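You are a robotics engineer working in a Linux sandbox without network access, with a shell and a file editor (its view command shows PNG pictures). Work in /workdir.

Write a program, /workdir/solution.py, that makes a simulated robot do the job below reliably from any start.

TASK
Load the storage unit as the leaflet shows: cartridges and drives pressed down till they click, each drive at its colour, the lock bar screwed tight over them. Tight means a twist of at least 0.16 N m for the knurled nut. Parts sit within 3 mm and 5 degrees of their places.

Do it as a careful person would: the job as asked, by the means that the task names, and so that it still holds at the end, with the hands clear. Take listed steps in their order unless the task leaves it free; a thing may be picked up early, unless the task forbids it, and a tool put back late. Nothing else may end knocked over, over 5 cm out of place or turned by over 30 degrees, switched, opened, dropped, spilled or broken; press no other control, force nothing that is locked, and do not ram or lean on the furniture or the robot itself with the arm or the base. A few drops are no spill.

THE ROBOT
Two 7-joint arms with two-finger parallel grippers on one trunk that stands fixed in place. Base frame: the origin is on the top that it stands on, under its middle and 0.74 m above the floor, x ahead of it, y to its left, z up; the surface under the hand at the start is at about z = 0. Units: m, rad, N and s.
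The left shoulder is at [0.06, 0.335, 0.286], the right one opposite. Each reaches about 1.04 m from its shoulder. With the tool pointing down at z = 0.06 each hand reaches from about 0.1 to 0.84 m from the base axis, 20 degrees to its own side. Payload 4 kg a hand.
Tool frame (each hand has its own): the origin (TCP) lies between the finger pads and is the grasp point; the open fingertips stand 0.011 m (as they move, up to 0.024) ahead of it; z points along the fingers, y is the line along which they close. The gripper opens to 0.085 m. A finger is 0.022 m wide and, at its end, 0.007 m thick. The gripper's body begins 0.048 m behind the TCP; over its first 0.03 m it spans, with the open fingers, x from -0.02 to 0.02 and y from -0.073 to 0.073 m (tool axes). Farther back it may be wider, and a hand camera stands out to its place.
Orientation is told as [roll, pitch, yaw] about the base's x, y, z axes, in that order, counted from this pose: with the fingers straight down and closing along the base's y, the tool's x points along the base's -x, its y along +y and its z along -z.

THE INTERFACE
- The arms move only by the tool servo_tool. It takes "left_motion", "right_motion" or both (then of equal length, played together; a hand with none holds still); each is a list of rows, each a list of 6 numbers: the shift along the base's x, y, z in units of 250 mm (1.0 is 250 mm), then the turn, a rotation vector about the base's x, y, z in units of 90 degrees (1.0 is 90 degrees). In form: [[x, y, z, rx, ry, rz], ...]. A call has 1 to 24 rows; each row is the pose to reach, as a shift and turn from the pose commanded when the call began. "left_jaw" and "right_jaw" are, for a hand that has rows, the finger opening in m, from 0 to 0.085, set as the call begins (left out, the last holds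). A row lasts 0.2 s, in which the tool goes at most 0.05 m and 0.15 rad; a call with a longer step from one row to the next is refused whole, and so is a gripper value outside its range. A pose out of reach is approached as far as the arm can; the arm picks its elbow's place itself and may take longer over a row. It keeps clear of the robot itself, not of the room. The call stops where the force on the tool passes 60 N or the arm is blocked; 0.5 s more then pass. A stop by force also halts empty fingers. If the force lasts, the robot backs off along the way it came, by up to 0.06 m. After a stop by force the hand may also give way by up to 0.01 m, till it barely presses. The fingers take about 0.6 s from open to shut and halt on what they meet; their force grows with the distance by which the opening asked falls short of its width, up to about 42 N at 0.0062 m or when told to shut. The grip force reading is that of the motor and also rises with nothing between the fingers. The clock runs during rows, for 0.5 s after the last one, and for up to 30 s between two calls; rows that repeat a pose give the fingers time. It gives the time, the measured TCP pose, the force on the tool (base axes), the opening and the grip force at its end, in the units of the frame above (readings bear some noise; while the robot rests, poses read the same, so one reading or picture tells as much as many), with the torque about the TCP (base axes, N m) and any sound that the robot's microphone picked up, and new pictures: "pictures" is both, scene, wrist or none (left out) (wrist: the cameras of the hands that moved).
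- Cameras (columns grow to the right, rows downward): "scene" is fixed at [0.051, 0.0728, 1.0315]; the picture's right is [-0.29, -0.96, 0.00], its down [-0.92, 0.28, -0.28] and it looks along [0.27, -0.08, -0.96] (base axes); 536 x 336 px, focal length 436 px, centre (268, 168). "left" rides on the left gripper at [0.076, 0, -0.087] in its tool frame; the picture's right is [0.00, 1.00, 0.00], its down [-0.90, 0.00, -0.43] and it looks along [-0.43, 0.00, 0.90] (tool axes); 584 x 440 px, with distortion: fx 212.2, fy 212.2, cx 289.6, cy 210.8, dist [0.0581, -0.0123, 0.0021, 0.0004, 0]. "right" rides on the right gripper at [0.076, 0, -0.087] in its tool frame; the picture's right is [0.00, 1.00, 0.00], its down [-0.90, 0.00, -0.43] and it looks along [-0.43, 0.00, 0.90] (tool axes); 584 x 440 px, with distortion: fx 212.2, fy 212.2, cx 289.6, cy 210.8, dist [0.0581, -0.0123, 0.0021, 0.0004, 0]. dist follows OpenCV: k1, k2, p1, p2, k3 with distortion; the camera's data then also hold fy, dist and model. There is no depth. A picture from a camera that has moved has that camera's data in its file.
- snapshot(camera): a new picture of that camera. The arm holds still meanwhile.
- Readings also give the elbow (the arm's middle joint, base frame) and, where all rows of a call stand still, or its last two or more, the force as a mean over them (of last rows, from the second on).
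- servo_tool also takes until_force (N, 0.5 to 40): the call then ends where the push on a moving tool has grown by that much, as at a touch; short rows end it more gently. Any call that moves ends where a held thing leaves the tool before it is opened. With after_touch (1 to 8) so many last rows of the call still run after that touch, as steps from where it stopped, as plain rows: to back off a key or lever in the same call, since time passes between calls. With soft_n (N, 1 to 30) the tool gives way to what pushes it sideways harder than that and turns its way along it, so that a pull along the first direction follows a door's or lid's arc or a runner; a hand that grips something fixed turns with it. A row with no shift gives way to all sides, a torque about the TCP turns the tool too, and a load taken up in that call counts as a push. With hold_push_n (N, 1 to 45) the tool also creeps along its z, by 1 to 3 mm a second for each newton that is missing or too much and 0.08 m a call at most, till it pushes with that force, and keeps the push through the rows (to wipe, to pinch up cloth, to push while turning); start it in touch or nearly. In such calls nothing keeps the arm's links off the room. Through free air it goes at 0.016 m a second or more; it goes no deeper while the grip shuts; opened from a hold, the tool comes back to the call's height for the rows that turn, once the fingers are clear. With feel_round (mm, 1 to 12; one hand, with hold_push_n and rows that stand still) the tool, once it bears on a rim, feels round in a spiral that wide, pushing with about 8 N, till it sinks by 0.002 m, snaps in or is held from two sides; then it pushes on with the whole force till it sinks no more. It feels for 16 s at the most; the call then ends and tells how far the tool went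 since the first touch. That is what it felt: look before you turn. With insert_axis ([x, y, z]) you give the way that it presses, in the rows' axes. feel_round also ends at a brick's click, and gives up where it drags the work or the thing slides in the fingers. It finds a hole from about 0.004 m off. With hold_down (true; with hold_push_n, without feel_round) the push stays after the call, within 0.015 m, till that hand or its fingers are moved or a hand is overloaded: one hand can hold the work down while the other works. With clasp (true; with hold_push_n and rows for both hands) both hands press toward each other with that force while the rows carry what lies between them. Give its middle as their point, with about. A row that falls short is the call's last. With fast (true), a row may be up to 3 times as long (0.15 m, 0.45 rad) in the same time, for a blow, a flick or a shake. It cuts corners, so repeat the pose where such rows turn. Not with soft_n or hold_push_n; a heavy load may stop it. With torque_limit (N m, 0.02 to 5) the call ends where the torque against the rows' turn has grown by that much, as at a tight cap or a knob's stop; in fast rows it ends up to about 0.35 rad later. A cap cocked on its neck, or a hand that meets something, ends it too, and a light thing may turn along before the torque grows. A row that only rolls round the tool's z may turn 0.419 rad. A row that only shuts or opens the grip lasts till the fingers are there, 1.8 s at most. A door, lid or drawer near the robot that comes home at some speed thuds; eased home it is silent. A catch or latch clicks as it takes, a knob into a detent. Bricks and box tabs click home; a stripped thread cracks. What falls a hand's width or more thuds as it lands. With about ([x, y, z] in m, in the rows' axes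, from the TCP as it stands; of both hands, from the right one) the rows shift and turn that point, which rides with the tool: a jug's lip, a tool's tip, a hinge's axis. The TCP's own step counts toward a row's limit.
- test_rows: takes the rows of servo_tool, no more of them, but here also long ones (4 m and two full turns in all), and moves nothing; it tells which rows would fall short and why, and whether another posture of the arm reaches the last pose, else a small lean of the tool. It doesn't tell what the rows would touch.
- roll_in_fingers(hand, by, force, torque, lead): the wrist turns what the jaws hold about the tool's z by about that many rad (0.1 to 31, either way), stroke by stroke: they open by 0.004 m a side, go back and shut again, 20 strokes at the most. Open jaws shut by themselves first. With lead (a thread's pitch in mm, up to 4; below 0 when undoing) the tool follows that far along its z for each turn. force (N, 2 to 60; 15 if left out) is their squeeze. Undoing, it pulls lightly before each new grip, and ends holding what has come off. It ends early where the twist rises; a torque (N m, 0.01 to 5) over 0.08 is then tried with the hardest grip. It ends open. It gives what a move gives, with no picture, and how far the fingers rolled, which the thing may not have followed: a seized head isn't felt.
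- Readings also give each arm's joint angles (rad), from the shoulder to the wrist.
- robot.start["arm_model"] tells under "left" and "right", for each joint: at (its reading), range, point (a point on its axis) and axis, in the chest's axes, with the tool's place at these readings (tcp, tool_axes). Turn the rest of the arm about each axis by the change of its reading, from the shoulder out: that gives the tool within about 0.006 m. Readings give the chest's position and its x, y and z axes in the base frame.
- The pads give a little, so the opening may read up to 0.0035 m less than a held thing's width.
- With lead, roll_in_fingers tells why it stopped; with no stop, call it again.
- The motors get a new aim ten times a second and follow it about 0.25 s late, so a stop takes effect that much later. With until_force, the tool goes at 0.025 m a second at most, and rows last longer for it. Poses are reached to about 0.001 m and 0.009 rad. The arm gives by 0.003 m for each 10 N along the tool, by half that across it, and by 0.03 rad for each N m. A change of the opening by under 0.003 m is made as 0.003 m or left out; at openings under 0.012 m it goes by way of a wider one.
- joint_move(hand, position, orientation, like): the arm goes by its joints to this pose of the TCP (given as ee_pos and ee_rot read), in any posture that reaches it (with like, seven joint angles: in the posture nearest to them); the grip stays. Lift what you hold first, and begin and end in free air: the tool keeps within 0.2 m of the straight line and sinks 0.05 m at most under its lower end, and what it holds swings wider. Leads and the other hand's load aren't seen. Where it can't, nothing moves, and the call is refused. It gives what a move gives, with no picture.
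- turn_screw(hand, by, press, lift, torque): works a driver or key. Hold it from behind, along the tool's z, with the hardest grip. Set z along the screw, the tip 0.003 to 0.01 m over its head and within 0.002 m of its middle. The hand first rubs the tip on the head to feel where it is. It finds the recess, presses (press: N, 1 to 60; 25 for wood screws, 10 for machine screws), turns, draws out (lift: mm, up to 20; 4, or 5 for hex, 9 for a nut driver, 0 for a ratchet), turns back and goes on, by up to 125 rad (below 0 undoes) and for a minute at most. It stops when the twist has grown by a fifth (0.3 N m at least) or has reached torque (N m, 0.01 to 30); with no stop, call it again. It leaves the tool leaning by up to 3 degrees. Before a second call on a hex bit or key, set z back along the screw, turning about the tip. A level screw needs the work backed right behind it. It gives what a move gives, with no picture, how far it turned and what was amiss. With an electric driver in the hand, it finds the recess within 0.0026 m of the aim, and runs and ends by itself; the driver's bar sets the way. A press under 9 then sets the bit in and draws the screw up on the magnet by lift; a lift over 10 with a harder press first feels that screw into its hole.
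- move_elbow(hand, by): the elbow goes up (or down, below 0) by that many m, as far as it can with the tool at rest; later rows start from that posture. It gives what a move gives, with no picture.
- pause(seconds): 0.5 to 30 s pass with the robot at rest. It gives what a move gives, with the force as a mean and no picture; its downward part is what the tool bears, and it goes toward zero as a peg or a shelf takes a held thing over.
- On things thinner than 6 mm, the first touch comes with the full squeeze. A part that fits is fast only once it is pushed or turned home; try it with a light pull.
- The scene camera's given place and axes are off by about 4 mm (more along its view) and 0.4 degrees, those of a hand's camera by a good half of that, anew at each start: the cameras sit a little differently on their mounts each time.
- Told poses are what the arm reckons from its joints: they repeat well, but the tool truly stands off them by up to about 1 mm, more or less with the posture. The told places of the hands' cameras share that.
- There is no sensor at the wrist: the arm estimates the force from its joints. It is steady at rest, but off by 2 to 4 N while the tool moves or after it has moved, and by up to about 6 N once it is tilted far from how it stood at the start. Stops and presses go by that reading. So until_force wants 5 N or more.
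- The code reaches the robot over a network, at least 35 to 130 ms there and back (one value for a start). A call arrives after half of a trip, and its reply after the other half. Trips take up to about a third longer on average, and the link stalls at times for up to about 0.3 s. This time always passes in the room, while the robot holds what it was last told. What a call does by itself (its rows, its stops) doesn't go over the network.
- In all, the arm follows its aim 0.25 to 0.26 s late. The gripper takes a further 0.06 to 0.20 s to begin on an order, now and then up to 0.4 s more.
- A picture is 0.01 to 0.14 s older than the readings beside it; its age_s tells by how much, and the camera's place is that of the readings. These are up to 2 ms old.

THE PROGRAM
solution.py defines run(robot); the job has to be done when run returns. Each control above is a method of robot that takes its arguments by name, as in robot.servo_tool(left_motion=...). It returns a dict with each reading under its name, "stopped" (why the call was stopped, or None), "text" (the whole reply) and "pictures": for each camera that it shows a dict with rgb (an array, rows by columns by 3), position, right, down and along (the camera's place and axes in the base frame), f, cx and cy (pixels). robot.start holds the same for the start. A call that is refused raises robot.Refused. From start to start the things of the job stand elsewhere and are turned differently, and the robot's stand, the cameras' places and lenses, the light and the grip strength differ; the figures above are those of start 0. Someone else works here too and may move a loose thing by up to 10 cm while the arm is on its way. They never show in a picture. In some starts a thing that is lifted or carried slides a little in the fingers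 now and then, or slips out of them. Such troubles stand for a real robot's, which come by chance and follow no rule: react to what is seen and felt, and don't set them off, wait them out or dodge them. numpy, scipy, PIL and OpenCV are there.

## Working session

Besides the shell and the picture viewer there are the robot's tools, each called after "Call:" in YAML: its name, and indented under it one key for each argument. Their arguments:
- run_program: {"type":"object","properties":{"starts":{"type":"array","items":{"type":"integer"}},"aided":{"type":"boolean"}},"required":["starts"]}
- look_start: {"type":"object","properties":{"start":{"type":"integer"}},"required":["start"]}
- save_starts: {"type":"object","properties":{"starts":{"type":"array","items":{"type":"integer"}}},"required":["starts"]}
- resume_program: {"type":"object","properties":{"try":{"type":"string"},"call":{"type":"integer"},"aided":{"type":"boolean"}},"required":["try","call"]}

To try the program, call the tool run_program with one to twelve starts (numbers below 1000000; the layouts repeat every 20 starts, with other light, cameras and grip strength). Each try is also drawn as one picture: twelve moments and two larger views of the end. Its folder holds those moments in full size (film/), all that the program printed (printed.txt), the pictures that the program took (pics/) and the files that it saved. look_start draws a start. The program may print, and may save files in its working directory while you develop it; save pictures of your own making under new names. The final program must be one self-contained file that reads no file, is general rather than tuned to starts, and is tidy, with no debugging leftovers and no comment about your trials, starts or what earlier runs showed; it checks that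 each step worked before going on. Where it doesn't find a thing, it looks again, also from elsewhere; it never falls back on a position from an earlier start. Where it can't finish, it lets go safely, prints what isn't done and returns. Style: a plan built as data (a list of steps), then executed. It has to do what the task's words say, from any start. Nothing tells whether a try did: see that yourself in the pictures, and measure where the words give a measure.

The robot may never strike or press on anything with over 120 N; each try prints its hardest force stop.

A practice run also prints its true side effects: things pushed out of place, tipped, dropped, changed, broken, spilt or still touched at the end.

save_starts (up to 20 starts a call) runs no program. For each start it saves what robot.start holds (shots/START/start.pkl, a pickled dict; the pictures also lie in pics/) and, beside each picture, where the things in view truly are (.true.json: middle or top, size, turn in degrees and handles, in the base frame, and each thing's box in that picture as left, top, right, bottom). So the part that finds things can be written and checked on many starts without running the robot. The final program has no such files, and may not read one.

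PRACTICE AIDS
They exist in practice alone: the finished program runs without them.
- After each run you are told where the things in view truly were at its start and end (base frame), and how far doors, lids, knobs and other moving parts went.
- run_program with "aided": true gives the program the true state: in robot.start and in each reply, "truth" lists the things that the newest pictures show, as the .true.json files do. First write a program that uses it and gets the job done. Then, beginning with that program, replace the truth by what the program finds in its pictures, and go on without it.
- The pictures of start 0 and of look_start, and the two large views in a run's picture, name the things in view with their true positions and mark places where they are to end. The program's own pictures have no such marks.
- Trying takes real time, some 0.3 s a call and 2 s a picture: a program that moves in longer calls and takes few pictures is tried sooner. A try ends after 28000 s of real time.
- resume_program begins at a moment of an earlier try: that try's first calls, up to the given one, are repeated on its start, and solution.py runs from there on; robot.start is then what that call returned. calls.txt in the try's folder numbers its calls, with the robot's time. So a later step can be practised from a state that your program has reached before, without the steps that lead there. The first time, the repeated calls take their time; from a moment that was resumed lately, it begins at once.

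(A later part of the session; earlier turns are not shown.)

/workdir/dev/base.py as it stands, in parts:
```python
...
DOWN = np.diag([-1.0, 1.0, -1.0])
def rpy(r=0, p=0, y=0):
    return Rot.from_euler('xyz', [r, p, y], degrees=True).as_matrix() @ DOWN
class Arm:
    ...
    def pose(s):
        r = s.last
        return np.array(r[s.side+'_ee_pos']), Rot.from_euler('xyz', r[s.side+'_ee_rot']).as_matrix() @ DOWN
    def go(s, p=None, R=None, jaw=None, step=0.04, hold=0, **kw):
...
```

Call:
run_program:
  starts: [0]
  aided: true

```text
start 0: the program ran to its end; ended at 43 s after 45 calls; force stops 0; side effects: none; picture: runs/002_start0/film.png
truly, at the start (base frame, m): lock bar middle [0.28, -0.25, 0.02], turned -90.0 degrees; green drive caddy middle [0.355, 0.186, 0.064], turned -90.0 degrees; red drive caddy middle [0.355, 0.29, 0.064], turned -90.0 degrees; blue drive caddy middle [0.355, 0.134, 0.064], turned -90.0 degrees; yellow drive caddy middle [0.355, 0.238, 0.064], turned -90.0 degrees; fan cartridge middle [0.45, -0.128, 0.019], turned -77.0 degrees; power cartridge middle [0.458, -0.286, 0.022], turned -54.0 degrees; knurled nut middle [0.214, 0.111, 0.013], turned -146.0 degrees; knurled nut middle [0.156, 0.144, 0.007], turned 47.0 degrees; storage case middle [0.355, -0.03, 0.078], turned -90.0 degrees; beige job board middle [0.355, -0.03, 0.008], turned -90.0 degrees; storage unit leaflet middle [0.63, -0.03, 0.133], turned -90.0 degrees
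truly, at the end (base frame, m): lock bar middle [0.28, -0.25, 0.02], turned -90.0 degrees; green drive caddy middle [0.355, 0.186, 0.064], turned -90.0 degrees; red drive caddy middle [0.355, 0.29, 0.064], turned -90.0 degrees; blue drive caddy middle [0.355, 0.134, 0.064], turned -90.0 degrees; yellow drive caddy middle [0.355, 0.238, 0.064], turned -90.0 degrees; fan cartridge middle [0.45, -0.128, 0.019], turned -77.0 degrees; power cartridge middle [0.458, -0.286, 0.022], turned -54.0 degrees; knurled nut middle [0.214, 0.111, 0.013], turned -146.0 degrees; knurled nut middle [0.156, 0.144, 0.007], turned 47.0 degrees; storage case middle [0.355, -0.03, 0.078], turned -90.0 degrees; beige job board middle [0.355, -0.03, 0.008], turned -90.0 degrees; storage unit leaflet middle [0.63, -0.03, 0.133], turned -90.0 degrees
 0.18] [0.0, -0.002, 0.002] 21.3
None [ 0.4293 -0.1103  0.1808] [0.43, -0.11, 0.18] [0.002, -0.002, 0.002] 22.5
None [ 0.3592 -0.0304  0.1803] [0.36, -0.03, 0.18] [-0.002, -0.001, 0.002] 24.0
None [ 0.2998 -0.0308  0.1703] [0.3, -0.03, 0.17] [0.0, -0.524, 0.0] 25.8
None [ 0.3496 -0.2504  0.2003] [0.35, -0.25, 0.2] [0.004, 0.0, 0.002] 29.5
None [ 0.3197 -0.2499  0.0801] [0.32, -0.25, 0.08] [-0.001, -0.002, 0.0] 31.1
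None [ 0.4602 -0.2899  0.0801] [0.46, -0.29, 0.08] [0.0, 0.0, 0.0] 32.8
None [ 0.4798 -0.1601  0.1604] [0.48, -0.16, 0.16] [-0.001, -0.002, 0.0] 34.5
None [0.3998 0.209  0.18  ] [0.4, 0.21, 0.18] [0.0, 0.0, 0.001] 39.0
None [0.2998 0.2102 0.1796] [0.3, 0.21, 0.18] [0.0, -0.002, 0.001] 40.4
None [0.2197 0.1303 0.1797] [0.22, 0.13, 0.18] [0.002, -0.002, 0.001] 41.9
None [0.2201 0.13   0.06  ] [0.22, 0.13, 0.06] [0.0, 0.0, 0.001] 43.3
t: 43.3
left_ee_pos: [0.2201, 0.13, 0.06]
left_ee_rot: [0.0, 0.0, 0.001]
left_wrist_force: [-0.6, 0.7, 0.8]
left_ft_torque: [0.09, -0.13, 0.0]
left_finger_gap: 0.0852
left_grip_force: 0.0
left_joint angles: [0.332, 0.539, -0.742, 2.428, 0.897, 0.459, 1.297]
left_elbow: [0.263, 0.2669, 0.6492]
right_ee_pos: [0.3501, -0.3005, 0.2999]
right_ee_rot: [-0.001, -0.002, 0.0]
right_wrist_force: [0.0, -0.6, -0.6]
right_ft_torque: [0.12, 0.0, -0.03]
right_finger_gap: 0.0852
right_grip_force: 0.1
right_joint angles: [-1.307, 0.068, -1.445, 1.876, 0.073, 1.257, 2.981]
right_elbow: [0.0552, -0.354, 0.7062]
left joints allow a turn about the tool's z of: [2.269, -6.283]
chest position: [-0.0002, 0.0001, 0.2857]
chest axes: [[1.0, 0.0, 0.0], [0.0, 1.0, 0.0], [0.0, 0.0, 1.0]]
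['stopped', 'text', 't', 'left_ee_pos', 'left_ee_rot', 'left_wrist_force', 'left_ft_torque', 'left_finger_gap', 'left_grip_force', 'left_joint angles', 'left_elbow', 'right_ee_pos', 'right_ee_rot', 'right_wrist_force', 'right_ft_torque', 'right_finger_gap', 'right_grip_force', 'right_joint angles', 'right_elbow', "left joints allow a turn about the tool's z of", 'chest position', 'chest axes', 'truth', 'pictures']
['Refused', '__class__', '__delattr__', '__dict__', '__dir__', '__doc__', '__eq__', '__firstlineno__', '__format__', '__ge__', '__getattr__', '__getattribute__', '__getstate__', '__gt__', '__hash__', '__init__', '__init_subclass__', '__le__', '__lt__', '__module__', '__ne__', '__new__', '__reduce__', '__reduce_ex__', '__repr__', '__setattr__', '__sizeof__', '__static_attributes__', '__str__', '__subclasshook__', '__weakref__', '_answer', '_n', 'start']
```

```bash
cd /workdir; ls runs/002_start0 runs/002_start0/pics; cat runs/002_start0/calls.txt | head -20; cat runs/002_start0/printed.txt | head -12; python3 -c "
import pickle,cv2,numpy as np
P=pickle.load(open('runs/002_start0/P.pkl','rb'))
ims=[p['rgb'][::-1,::-1,::-1] for p in P]
cv2.imwrite('tmp/a.png',cv2.resize(ims[0],None,fx=2.5,fy=2.5,interpolation=cv2.INTER_CUBIC))
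cv2.imwrite('tmp/b.png',np.vstack([np.hstack(ims[1:4]),np.hstack(ims[4:7])]))
"
```

```text
runs/002_start0:
P.pkl
calls.txt
film
film.png
pics
printed.txt
solution.py

runs/002_start0/pics:
000_left.json
000_left.png
000_right.json
000_right.png
000_scene.json
000_scene.png
005_right.json
005_right.png
007_right.json
007_right.png
010_right.json
010_right.png
012_right.json
012_right.png
014_right.json
014_right.png
016_right.json
016_right.png
019_right.json
019_right.png
022_right.json
022_right.png
024_right.json
024_right.png
027_right.json
027_right.png
029_right.json
029_right.png
031_right.json
031_right.png
035_right.json
035_right.png
037_right.json
037_right.png
040_right.json
040_right.png
042_right.json
042_right.png
046_left.json
046_left.png
048_left.json
048_left.png
050_left.json
050_left.png
052_left.json
052_left.png
1 3.4 s servo_tool
2 5.2 s servo_tool
3 6.8 s servo_tool
4 6.8 s snapshot
5 8.6 s servo_tool
6 8.7 s snapshot
7 10.2 s servo_tool
8 10.3 s snapshot
9 11.9 s servo_tool
10 11.9 s snapshot
11 13.4 s servo_tool
12 13.4 s snapshot
13 15.0 s servo_tool
14 15.1 s snapshot
15 16.6 s servo_tool
16 16.7 s snapshot
17 18.5 s servo_tool
18 20.1 s servo_tool
19 20.1 s snapshot
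20 21.3 s servo_tool
None [ 0.5498 -0.0299  0.2994] [0.55, -0.03, 0.3] [0.005, -0.869, -0.004] 6.8
None [0.6446 0.0997 0.2701] [0.645, 0.1, 0.27] [-0.002, -0.963, 0.0] 8.6
None [ 0.6448 -0.0308  0.2701] [0.645, -0.03, 0.27] [0.0, -0.963, 0.0] 10.2
None [ 0.6442 -0.1606  0.2706] [0.645, -0.16, 0.27] [0.0, -0.963, 0.0] 11.9
None [ 0.5847 -0.1601  0.1901] [0.585, -0.16, 0.19] [0.005, -0.613, -0.003] 13.4
None [ 0.5842 -0.03    0.19  ] [0.585, -0.03, 0.19] [0.003, -0.611, -0.004] 15.0
None [0.5846 0.1001 0.1904] [0.585, 0.1, 0.19] [0.003, -0.611, -0.005] 16.6
None [0.4294 0.0501 0.1798] [0.43, 0.05, 0.18] [-0.002, 0.0, 0.002] 20.1
None [ 0.4295 -0.0305  0.18  ] [0.43, -0.03, 0.18] [0.0, -0.002, 0.002] 21.3
None [ 0.4293 -0.1103  0.1808] [0.43, -0.11, 0.18] [0.002, -0.002, 0.002] 22.5
None [ 0.3592 -0.0304  0.1803] [0.36, -0.03, 0.18] [-0.002, -0.001, 0.002] 24.0
None [ 0.2998 -0.0308  0.1703] [0.3, -0.03, 0.17] [0.0, -0.524, 0.0] 25.8
```

View /workdir/tmp/a.png

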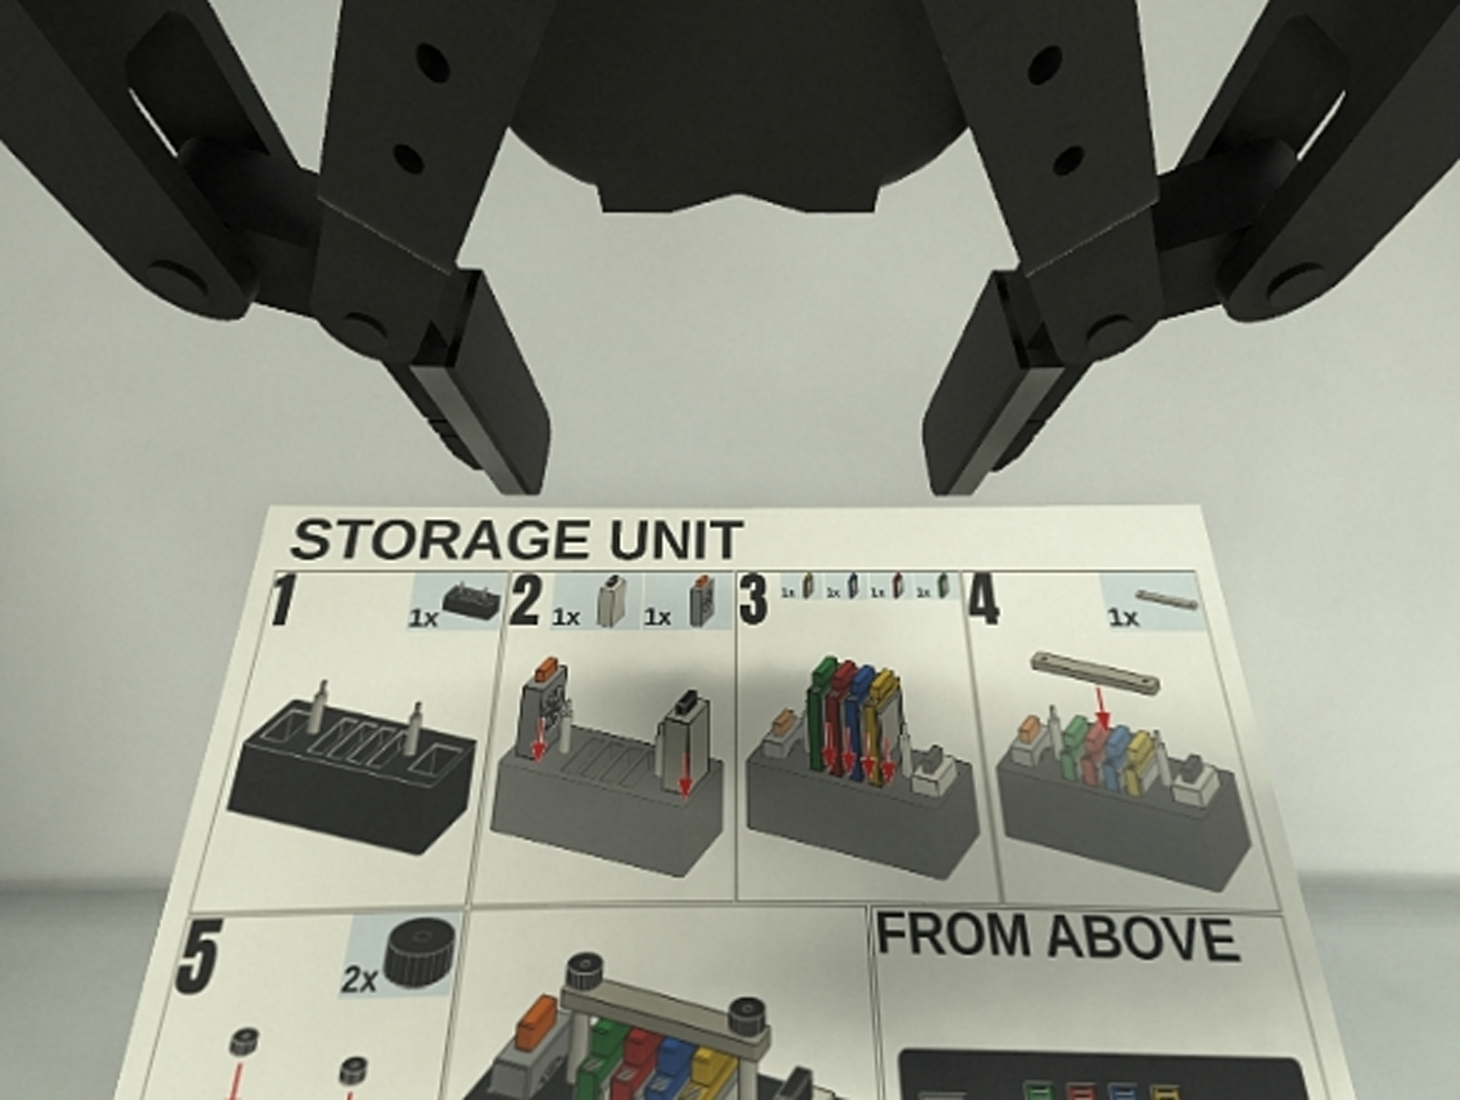

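View /workdir/tmp/b.png

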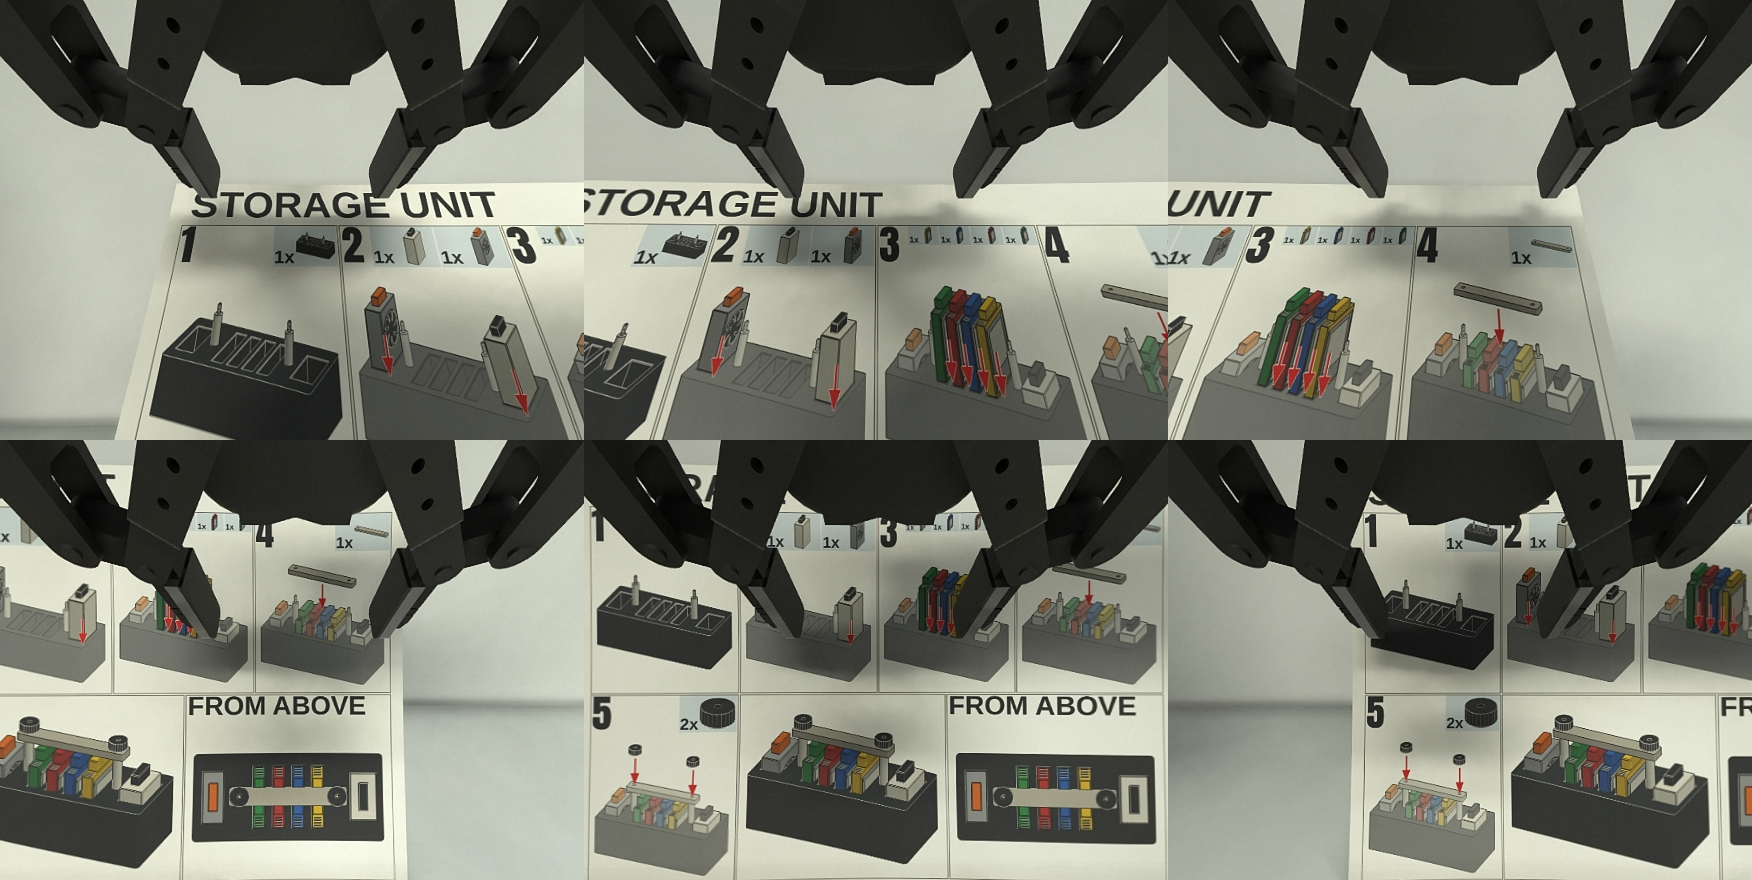

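```bash
cd /workdir; python3 -c "
import pickle,cv2,numpy as np
P=pickle.load(open('runs/002_start0/P.pkl','rb'))
ims=[p['rgb'][::-1,::-1,::-1] for p in P]
print(len(ims))
def up(i,g=0.6): 
    a=(255*(ims[i][160:]/255.)**g).astype(np.uint8)
    return cv2.resize(a,None,fx=1.6,fy=1.6,interpolation=cv2.INTER_CUBIC)
cv2.imwrite('tmp/a.png',np.vstack([np.hstack([up(7),up(8)]),np.hstack([up(9),up(10)]),np.hstack([up(11),up(12)])]))
cv2.imwrite('tmp/b.png',np.vstack([np.hstack([up(13,1),up(14,1)]),np.hstack([up(15,1),up(16,1)]),np.hstack([up(17,1),up(19,1)])]))
"
```

```text
20
```

View /workdir/tmp/a.png

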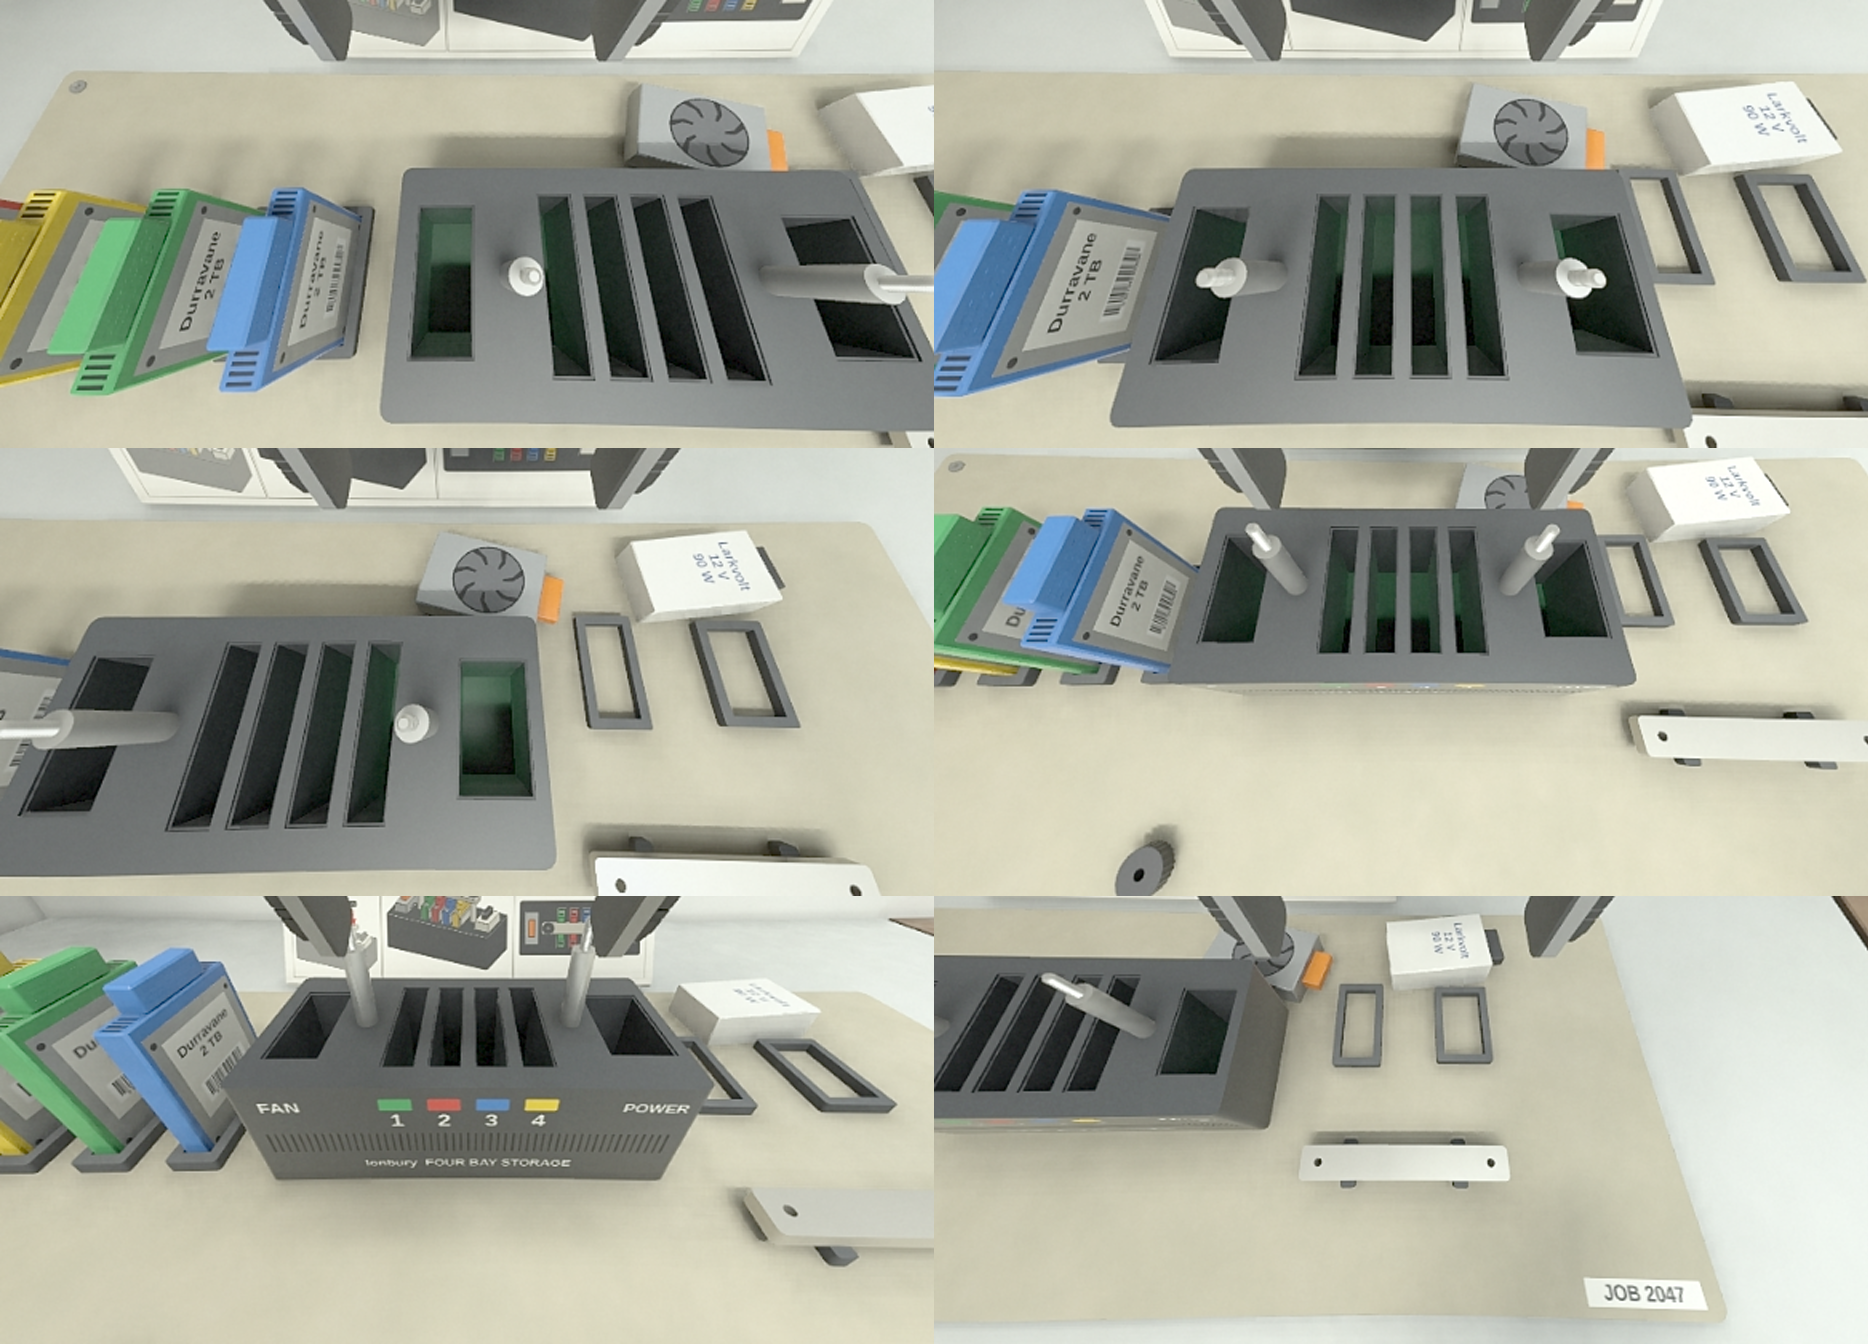

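View /workdir/tmp/b.png

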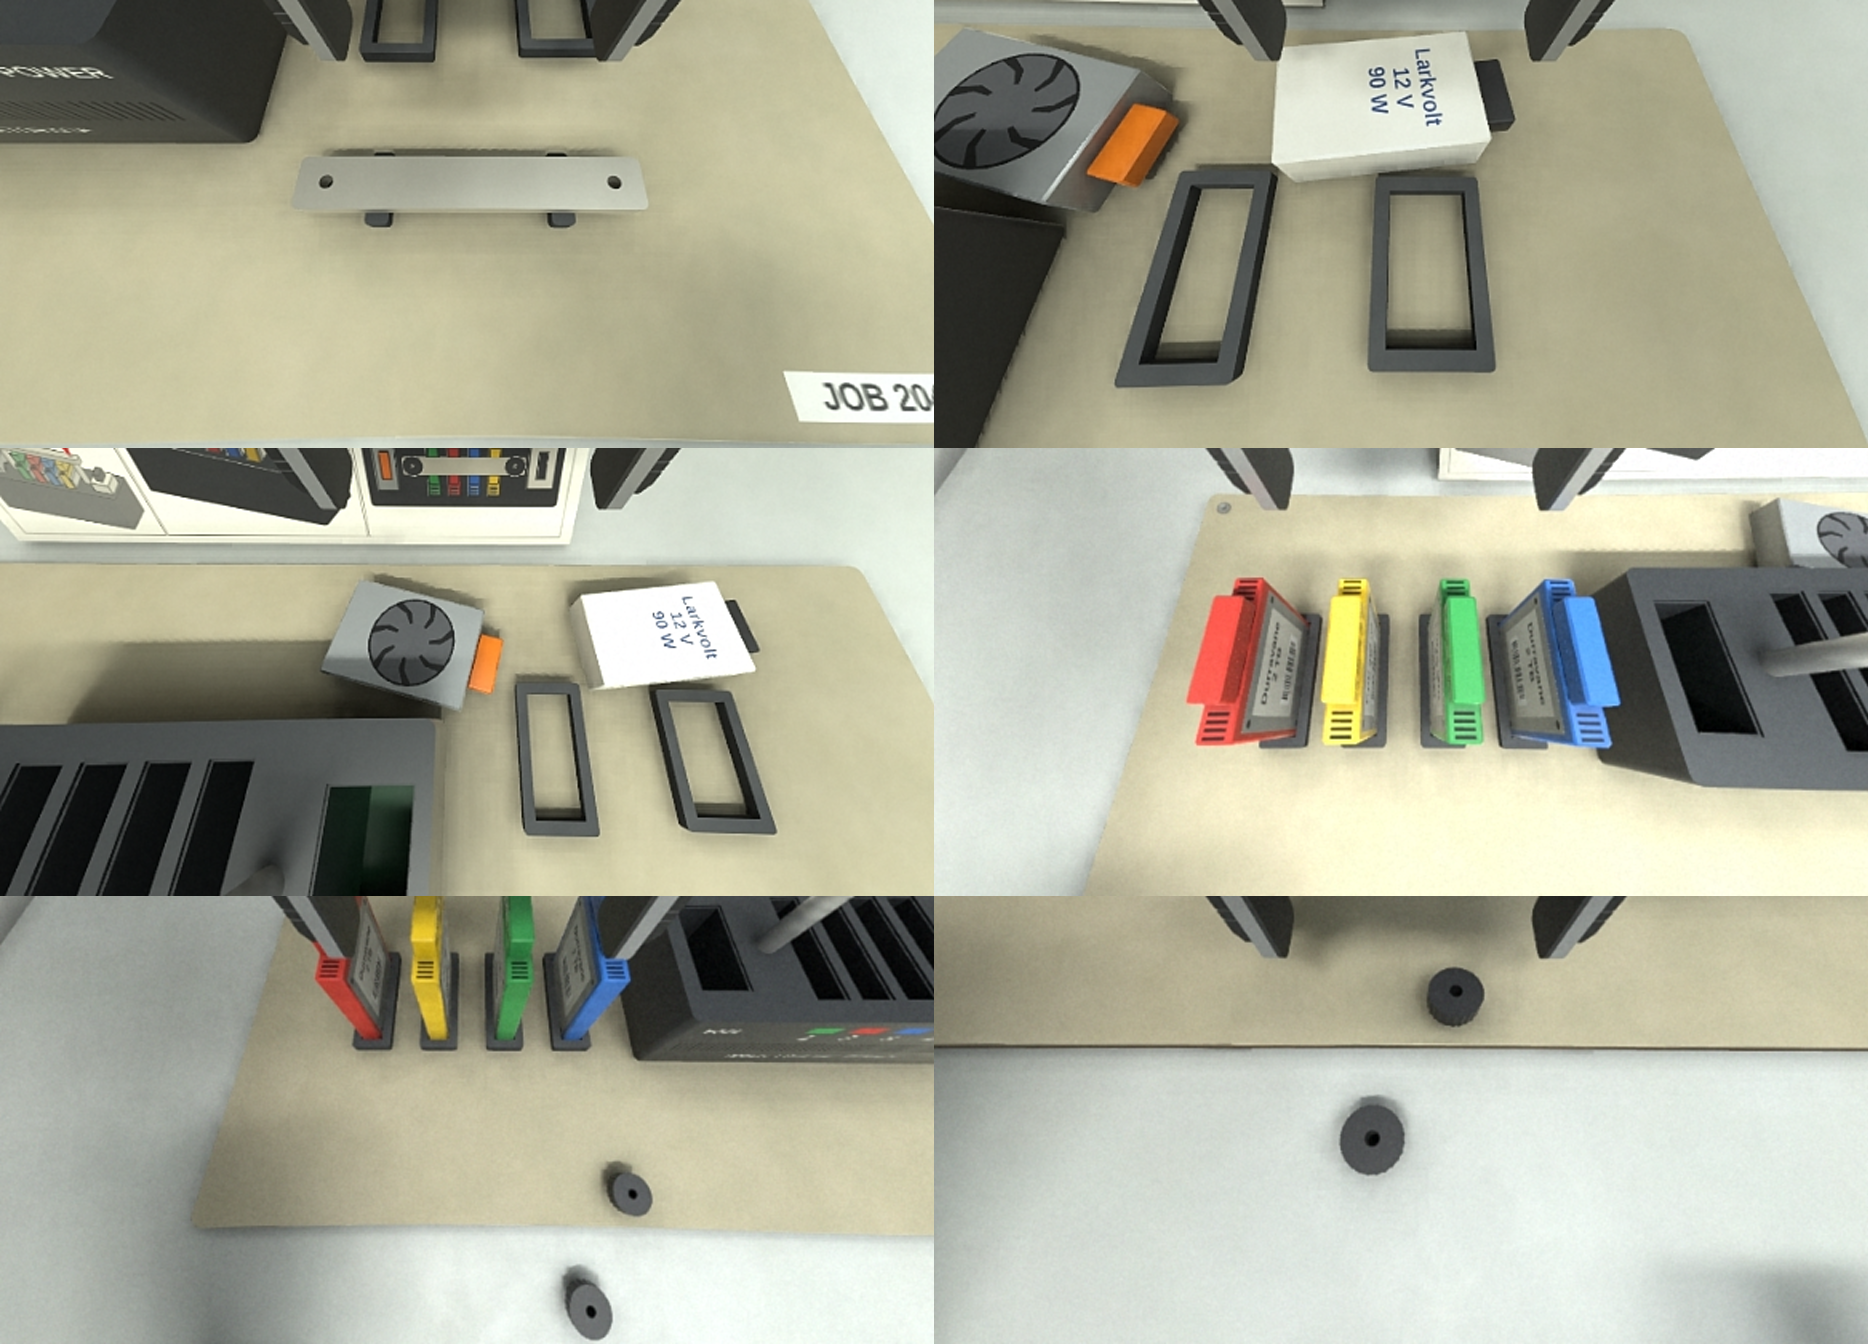

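```bash
cd /workdir; cat > tmp/c.py <<'EOF'
import pickle,cv2,numpy as np,sys
sys.path.insert(0,'dev')
from base import *
np.set_printoptions(precision=2,suppress=True,linewidth=200)
crops=[]
for s in range(20):
    d=pickle.load(open(f'shots/{s}/start.pkl','rb'))
    out=[]
    for h in ('left','right'):
        p=d['pictures'][h]
        R=Rot.from_euler('xyz',d[h+'_ee_rot']).as_matrix()@DOWN
        t=R.T@(p['position']-d[h+'_ee_pos'])
        C=R.T@np.c_[p['right'],p['down'],p['along']]
        a=np.radians(25.5)
        C0=np.array([[0,1,0],[-np.cos(a),0,-np.sin(a)],[-np.sin(a),0,np.cos(a)]]).T
        g=cv2.cvtColor(p['rgb'],cv2.COLOR_RGB2GRAY).astype(float)
        # holes in the finger links
        hs=[]
        for (x0,y0) in ((146,374),(152,411),(408,374),(400,411)):
            w=cv2.GaussianBlur(g,(0,0),2.5)[y0-14:y0+14,x0-18:x0+18]; j,i=np.unravel_index(w.argmin(),w.shape); hs+= [x0-18+i,y0-14+j]
        out.append(f"{t*1000} {np.degrees(Rot.from_matrix(C0.T@C).as_rotvec())} {np.array(hs)}")
    print(s,*out, p['f'],p['cx'],p['cy'],p['dist'][:2])
EOF
python3 tmp/c.py
```

```text
0 [ 77.    -0.05 -85.  ] [ 0.01 -0.02 -0.02] [143 374 152 412 409 374 398 413] [ 78.21   0.96 -86.98] [ 0.04 -0.03 -0.  ] [155 377 164 416 422 378 412 417] 212.2 289.6 210.8 [ 0.06 -0.01]
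1 [ 74.7  -0.4 -85.3] [-0.06 -0.08 -0.06] [163 378 169 415 410 377 400 413] [ 74.23  -1.93 -86.95] [-0.01 -0.1  -0.05] [163 367 169 401 414 367 404 401] 212.2 289.6 210.8 [ 0.06 -0.01]
2 [ 75.03  -0.65 -85.45] [ 0.11 -0.08  0.11] [150 383 159 423 424 384 414 424] [ 75.99  -2.48 -87.21] [ 0.07 -0.11  0.03] [163 387 136 402 425 360 417 398] 212.2 289.6 210.8 [ 0.06 -0.01]
3 [ 76.   -0.6 -85.4] [-0.06  0.05 -0.03] [158 380 168 418 416 380 406 418] [ 77.9   -0.26 -86.8 ] [-0.09  0.11 -0.01] [163 367 169 402 410 367 399 401] 212.2 289.6 210.8 [ 0.06 -0.01]
4 [ 75.06   0.22 -85.6 ] [0.08 0.05 0.03] [155 377 164 416 416 377 405 414] [ 73.66  -1.09 -87.08] [ 0.03  0.09 -0.01] [141 378 148 417 409 378 397 417] 212.2 289.6 210.8 [ 0.06 -0.01]
5 [ 74.87  -0.08 -85.85] [-0.08  0.05 -0.01] [162 387 158 397 425 387 382 407] [ 74.4  -1.5 -87.3] [-0.04  0.02 -0.05] [128 363 162 424 422 375 413 412] 212.2 289.6 210.8 [ 0.06 -0.01]
6 [ 76.1    0.67 -85.5 ] [ 0.05 -0.02 -0.06] [148 376 156 413 404 374 393 411] [ 75.3   2.  -86.8] [ 0.01  0.03 -0.03] [157 386 169 424 425 385 417 424] 212.2 289.6 210.8 [ 0.06 -0.01]
7 [ 75.2   0.8 -85.9] [ 0.09 -0.05 -0.01] [159 376 169 415 422 378 413 416] [ 73.83   0.73 -87.05] [ 0.1  -0.1   0.04] [135 364 156 400 419 360 389 414] 212.2 289.6 210.8 [ 0.06 -0.01]
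8 [ 74.9   0.  -86. ] [ 0.04 -0.01  0.07] [128 363 169 419 425 380 417 418] [ 74.   -0.7 -86.9] [ 0.09 -0.06  0.09] [163 385 169 424 425 383 417 423] 212.2 289.6 210.8 [ 0.06 -0.01]
9 [ 76.6   0.6 -85.6] [ 0.02 -0.1   0.01] [128 360 159 420 408 367 397 400] [ 76.1   2.3 -87. ] [ 0.03 -0.05  0.01] [128 360 169 424 421 366 411 400] 212.2 289.6 210.8 [ 0.06 -0.01]
10 [ 76.5   -0.55 -85.7 ] [0.01 0.08 0.04] [129 362 144 402 425 360 382 416] [ 77.63   0.4  -87.06] [ 0.08  0.06 -0.07] [163 370 169 406 420 370 411 406] 212.2 289.6 210.8 [ 0.06 -0.01]
11 [ 75.1   -0.35 -85.6 ] [ 0.01 -0.02  0.1 ] [134 360 144 403 425 360 384 418] [ 75.73  -1.8  -86.95] [0.03 0.02 0.06] [157 386 166 424 416 386 405 424] 212.2 289.6 210.8 [ 0.06 -0.01]
12 [ 75.1   0.  -85.8] [-0.05  0.   -0.04] [153 387 164 424 423 387 411 424] [ 73.9  -1.1 -86.9] [-0.02 -0.03 -0.02] [163 387 134 399 421 360 417 398] 212.2 289.6 210.8 [ 0.06 -0.01]
13 [ 75.6    1.05 -85.9 ] [ 0.05 -0.12 -0.03] [128 360 134 410 425 387 398 424] [ 74.48   1.15 -86.95] [-0.07 -0.06 -0.12] [147 387 158 424 424 387 412 424] 212.2 289.6 210.8 [ 0.06 -0.01]
14 [ 76.49   0.2  -85.32] [-0.08 -0.18 -0.06] [160 374 169 411 413 374 403 411] [ 77.03   2.   -87.25] [ 0.04 -0.12 -0.02] [155 387 166 424 425 387 382 404] 212.2 289.6 210.8 [ 0.06 -0.01]
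15 [ 75.1   0.  -85.3] [ 0.04 -0.09 -0.01] [159 381 169 419 420 382 409 420] [ 74.3   -1.37 -87.1 ] [ 0.05 -0.11  0.02] [150 380 158 417 403 379 392 416] 212.2 289.6 210.8 [ 0.06 -0.01]
16 [ 74.97  -0.48 -85.15] [-0.1   0.   -0.18] [163 384 162 424 393 380 417 424] [ 75.37  -2.6  -86.85] [-0.11  0.03 -0.1 ] [163 364 169 398 409 364 398 397] 212.2 289.6 210.8 [ 0.06 -0.01]
17 [ 75.17  -0.05 -85.35] [-0.11 -0.    0.07] [162 373 169 409 410 372 400 407] [ 74.34  -1.75 -86.63] [-0.04 -0.09  0.01] [157 383 166 423 419 384 409 424] 212.2 289.6 210.8 [ 0.06 -0.01]
18 [ 76.6   -0.37 -84.9 ] [ 0.04  0.1  -0.05] [128 368 166 421 425 383 388 402] [ 80.36   1.71 -85.66] [ 0.06  0.06 -0.05] [141 387 136 397 425 386 385 407] 212.2 289.6 210.8 [ 0.06 -0.01]
19 [ 76.4  -0.3 -85.5] [ 0.01  0.03 -0.05] [163 387 169 424 425 385 387 404] [ 77.7   0.6 -87.1] [ 0.05  0.04 -0.02] [163 371 169 408 419 370 410 406] 212.2 289.6 210.8 [ 0.06 -0.01]
```

```bash
cd /workdir; cat > dev/vis0.py <<'EOF'
import numpy as np, cv2, pickle
from scipy.spatial.transform import Rotation as Rot
def proj(p, X, dR=None, dt=None):
    C=np.c_[p['right'],p['down'],p['along']]; t=np.array(p['position'])
    if dR is not None: t=t+C@dt; C=C@dR
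    q=(np.asarray(X)-t)@C
    x,y=q[...,0]/q[...,2],q[...,1]/q[...,2]
    k1,k2,p1,p2,k3=p.get('dist',np.zeros(5))
    r2=x*x+y*y; g=1+r2*(k1+r2*(k2+r2*k3))
    return np.stack([p['cx']+p['f']*(x*g+2*p1*x*y+p2*(r2+2*x*x)), p['cy']+p.get('fy',p['f'])*(y*g+p1*(r2+2*y*y)+2*p2*x*y)],-1)
def rect(p,o,u,v,nu,nv,res,gamma=1,**k):
    a,b=np.meshgrid(np.arange(nu)*res,np.arange(nv)*res)
    X=np.array(o)+a[...,None]*np.array(u)+b[...,None]*np.array(v)
    m=proj(p,X,**k).astype(np.float32)
    im=cv2.remap(p['rgb'],m[...,0],m[...,1],cv2.INTER_CUBIC)
    return (255*(im/255.)**gamma).astype(np.uint8)[...,::-1].copy()
EOF
cat > tmp/c.py <<'EOF'
import sys; sys.path.insert(0,'dev')
from vis0 import *
P=pickle.load(open('runs/002_start0/P.pkl','rb'))
def top(i,z): return rect(P[i],[0.355+0.06,-0.03+0.125,z],[0,-1,0],[-1,0,0],1250,600,0.0002,0.5)
# height of the top by photo-consistency
for z in np.arange(0.078,0.094,0.001):
    G=[cv2.cvtColor(top(i,z),cv2.COLOR_BGR2GRAY).astype(np.float32)[60:540,380:870] for i in (7,8,9,10)]
    G=[cv2.GaussianBlur(g,(0,0),2)-cv2.GaussianBlur(g,(0,0),12) for g in G]
    print(round(z,4),[round(float(np.corrcoef(G[a].ravel(),G[b].ravel())[0,1]),3) for a,b in ((0,2),(1,3),(0,1))])
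cv2.imwrite('tmp/a.png',np.vstack([top(8,0.086),top(7,0.086)]))
EOF
python3 tmp/c.py
```

```text
0.078 [-0.074, 0.677, -0.016]
0.079 [-0.067, 0.696, 0.054]
0.08 [-0.081, 0.721, 0.166]
0.081 [-0.068, 0.751, 0.336]
0.082 [0.007, 0.783, 0.548]
0.083 [0.265, 0.808, 0.74]
0.084 [0.627, 0.821, 0.821]
0.085 [0.625, 0.795, 0.748]
0.086 [0.391, 0.734, 0.571]
0.087 [0.351, 0.696, 0.391]
0.088 [0.18, 0.677, 0.264]
0.089 [0.009, 0.66, 0.175]
0.09 [-0.02, 0.637, 0.095]
0.091 [-0.03, 0.611, 0.029]
0.092 [-0.125, 0.588, -0.008]
0.093 [-0.329, 0.57, -0.014]
```

View /workdir/tmp/a.png

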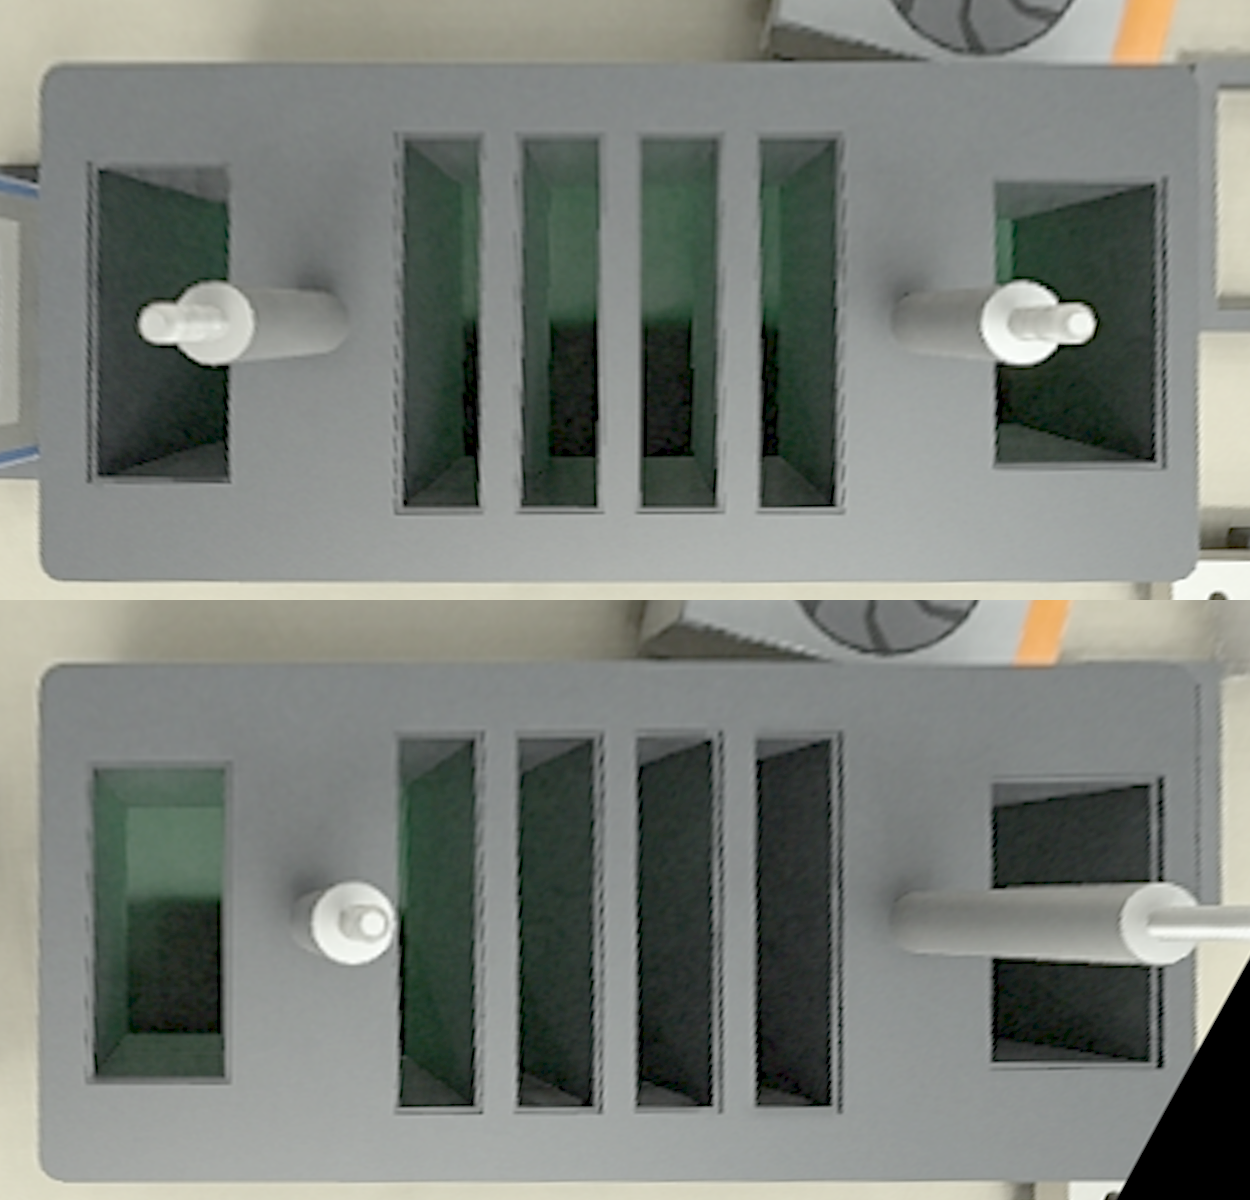

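```bash
cd /workdir; cat dev/base.py > solution.py; cat >> solution.py <<'EOF'
def run(robot):
    L, R = Arm(robot,'left'), Arm(robot,'right')
    P=[]
    def shot(a,p,Rm,jaw=None,hold=1):
        r=a.go(p,Rm,hold=hold,jaw=jaw)
        print(len(P),r['stopped'], a.pose()[0], p, r[a.side+'_ee_rot'], r[a.side+'_joint angles'], r[a.side+'_finger_gap'],r['t'])
        s=robot.snapshot(camera=a.side)
        pic=s['pictures'][a.side]; pic['side']=a.side; pic['gap']=r[a.side+'_finger_gap']; pic['tool']=a.pose()
        if not P: print(s['text'], list(s))
        P.append(pic)
    L.go([0.35,0.42,0.35])
    shot(R,[0.40,-0.03,0.25],rpy(0,0,0))
    shot(R,[0.42,-0.03,0.175],rpy(0,0,0))
    shot(R,[0.355,-0.07,0.19],rpy(0,0,-90))
    shot(R,[0.355,-0.15,0.18],rpy(0,0,-90))
    shot(R,[0.32,-0.03,0.19],rpy(0,0,-179))
    shot(R,[0.355,-0.15,0.25],rpy(0,0,-90))
    shot(R,[0.39,-0.255,0.16],rpy(0,0,-90))
    shot(R,[0.39,-0.33,0.14],rpy(0,0,-90))
    shot(R,[0.39,-0.255,0.14],rpy(0,0,0))
    shot(R,[0.45,-0.255,0.135],rpy(0,0,0))
    shot(R,[0.31,-0.255,0.14],rpy(0,-40,0))
    shot(R,[0.31,-0.25,0.05],rpy(0,0,0))
    shot(R,[0.26,-0.25,0.06],rpy(0,-30,0))
    R.go([0.3,-0.25,0.22])
    shot(R,[0.31,-0.03,0.2],rpy(0,-50,0))
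    shot(R,[0.29,-0.09,0.17],rpy(0,-55,0))
    R.go([0.3,-0.1,0.25])
    R.go([0.35,-0.35,0.3],rpy(0,0,0))
    for j in (0.07,0.06,0.045,0.03,0.02,0.012,0.0):
        shot(R,None,None,jaw=j,hold=3)
    shot(L,[0.40,0.21,0.16],rpy(0,0,0))
    shot(L,[0.33,0.21,0.16],rpy(0,-20,0))
    shot(L,[0.355,0.27,0.16],rpy(0,0,90)) 
    shot(L,[0.355,0.1,0.20],rpy(0,0,90)) 
    shot(L,[0.355,0.0,0.20],rpy(0,0,90)) 
    shot(L,[0.40,-0.03,0.20],rpy(0,0,0)) 
    shot(L,[0.32,-0.03,0.20],rpy(0,0,179)) 
    shot(L,[0.355,0.10,0.25],rpy(0,0,90)) 
    # view of the right gripper from the side
    R.go([0.35,-0.15,0.3],jaw=0.012)
    shot(L,[0.35,0.0,0.37],rpy(-80,0,0)@Rot.from_euler('z',90,degrees=True).as_matrix()) 
    print(robot.test_rows(right_motion=[[0,0,-0.4,0,0,0],[3,0,0,0,0,0],[0,0,0,0,0,1.5],[0,0,0,0,0,-1.5],[-1.2,0.6,-0.8,0,0,0]]))
    pickle.dump(P,open('P.pkl','wb'))
EOF
```

```text
(no output)
```

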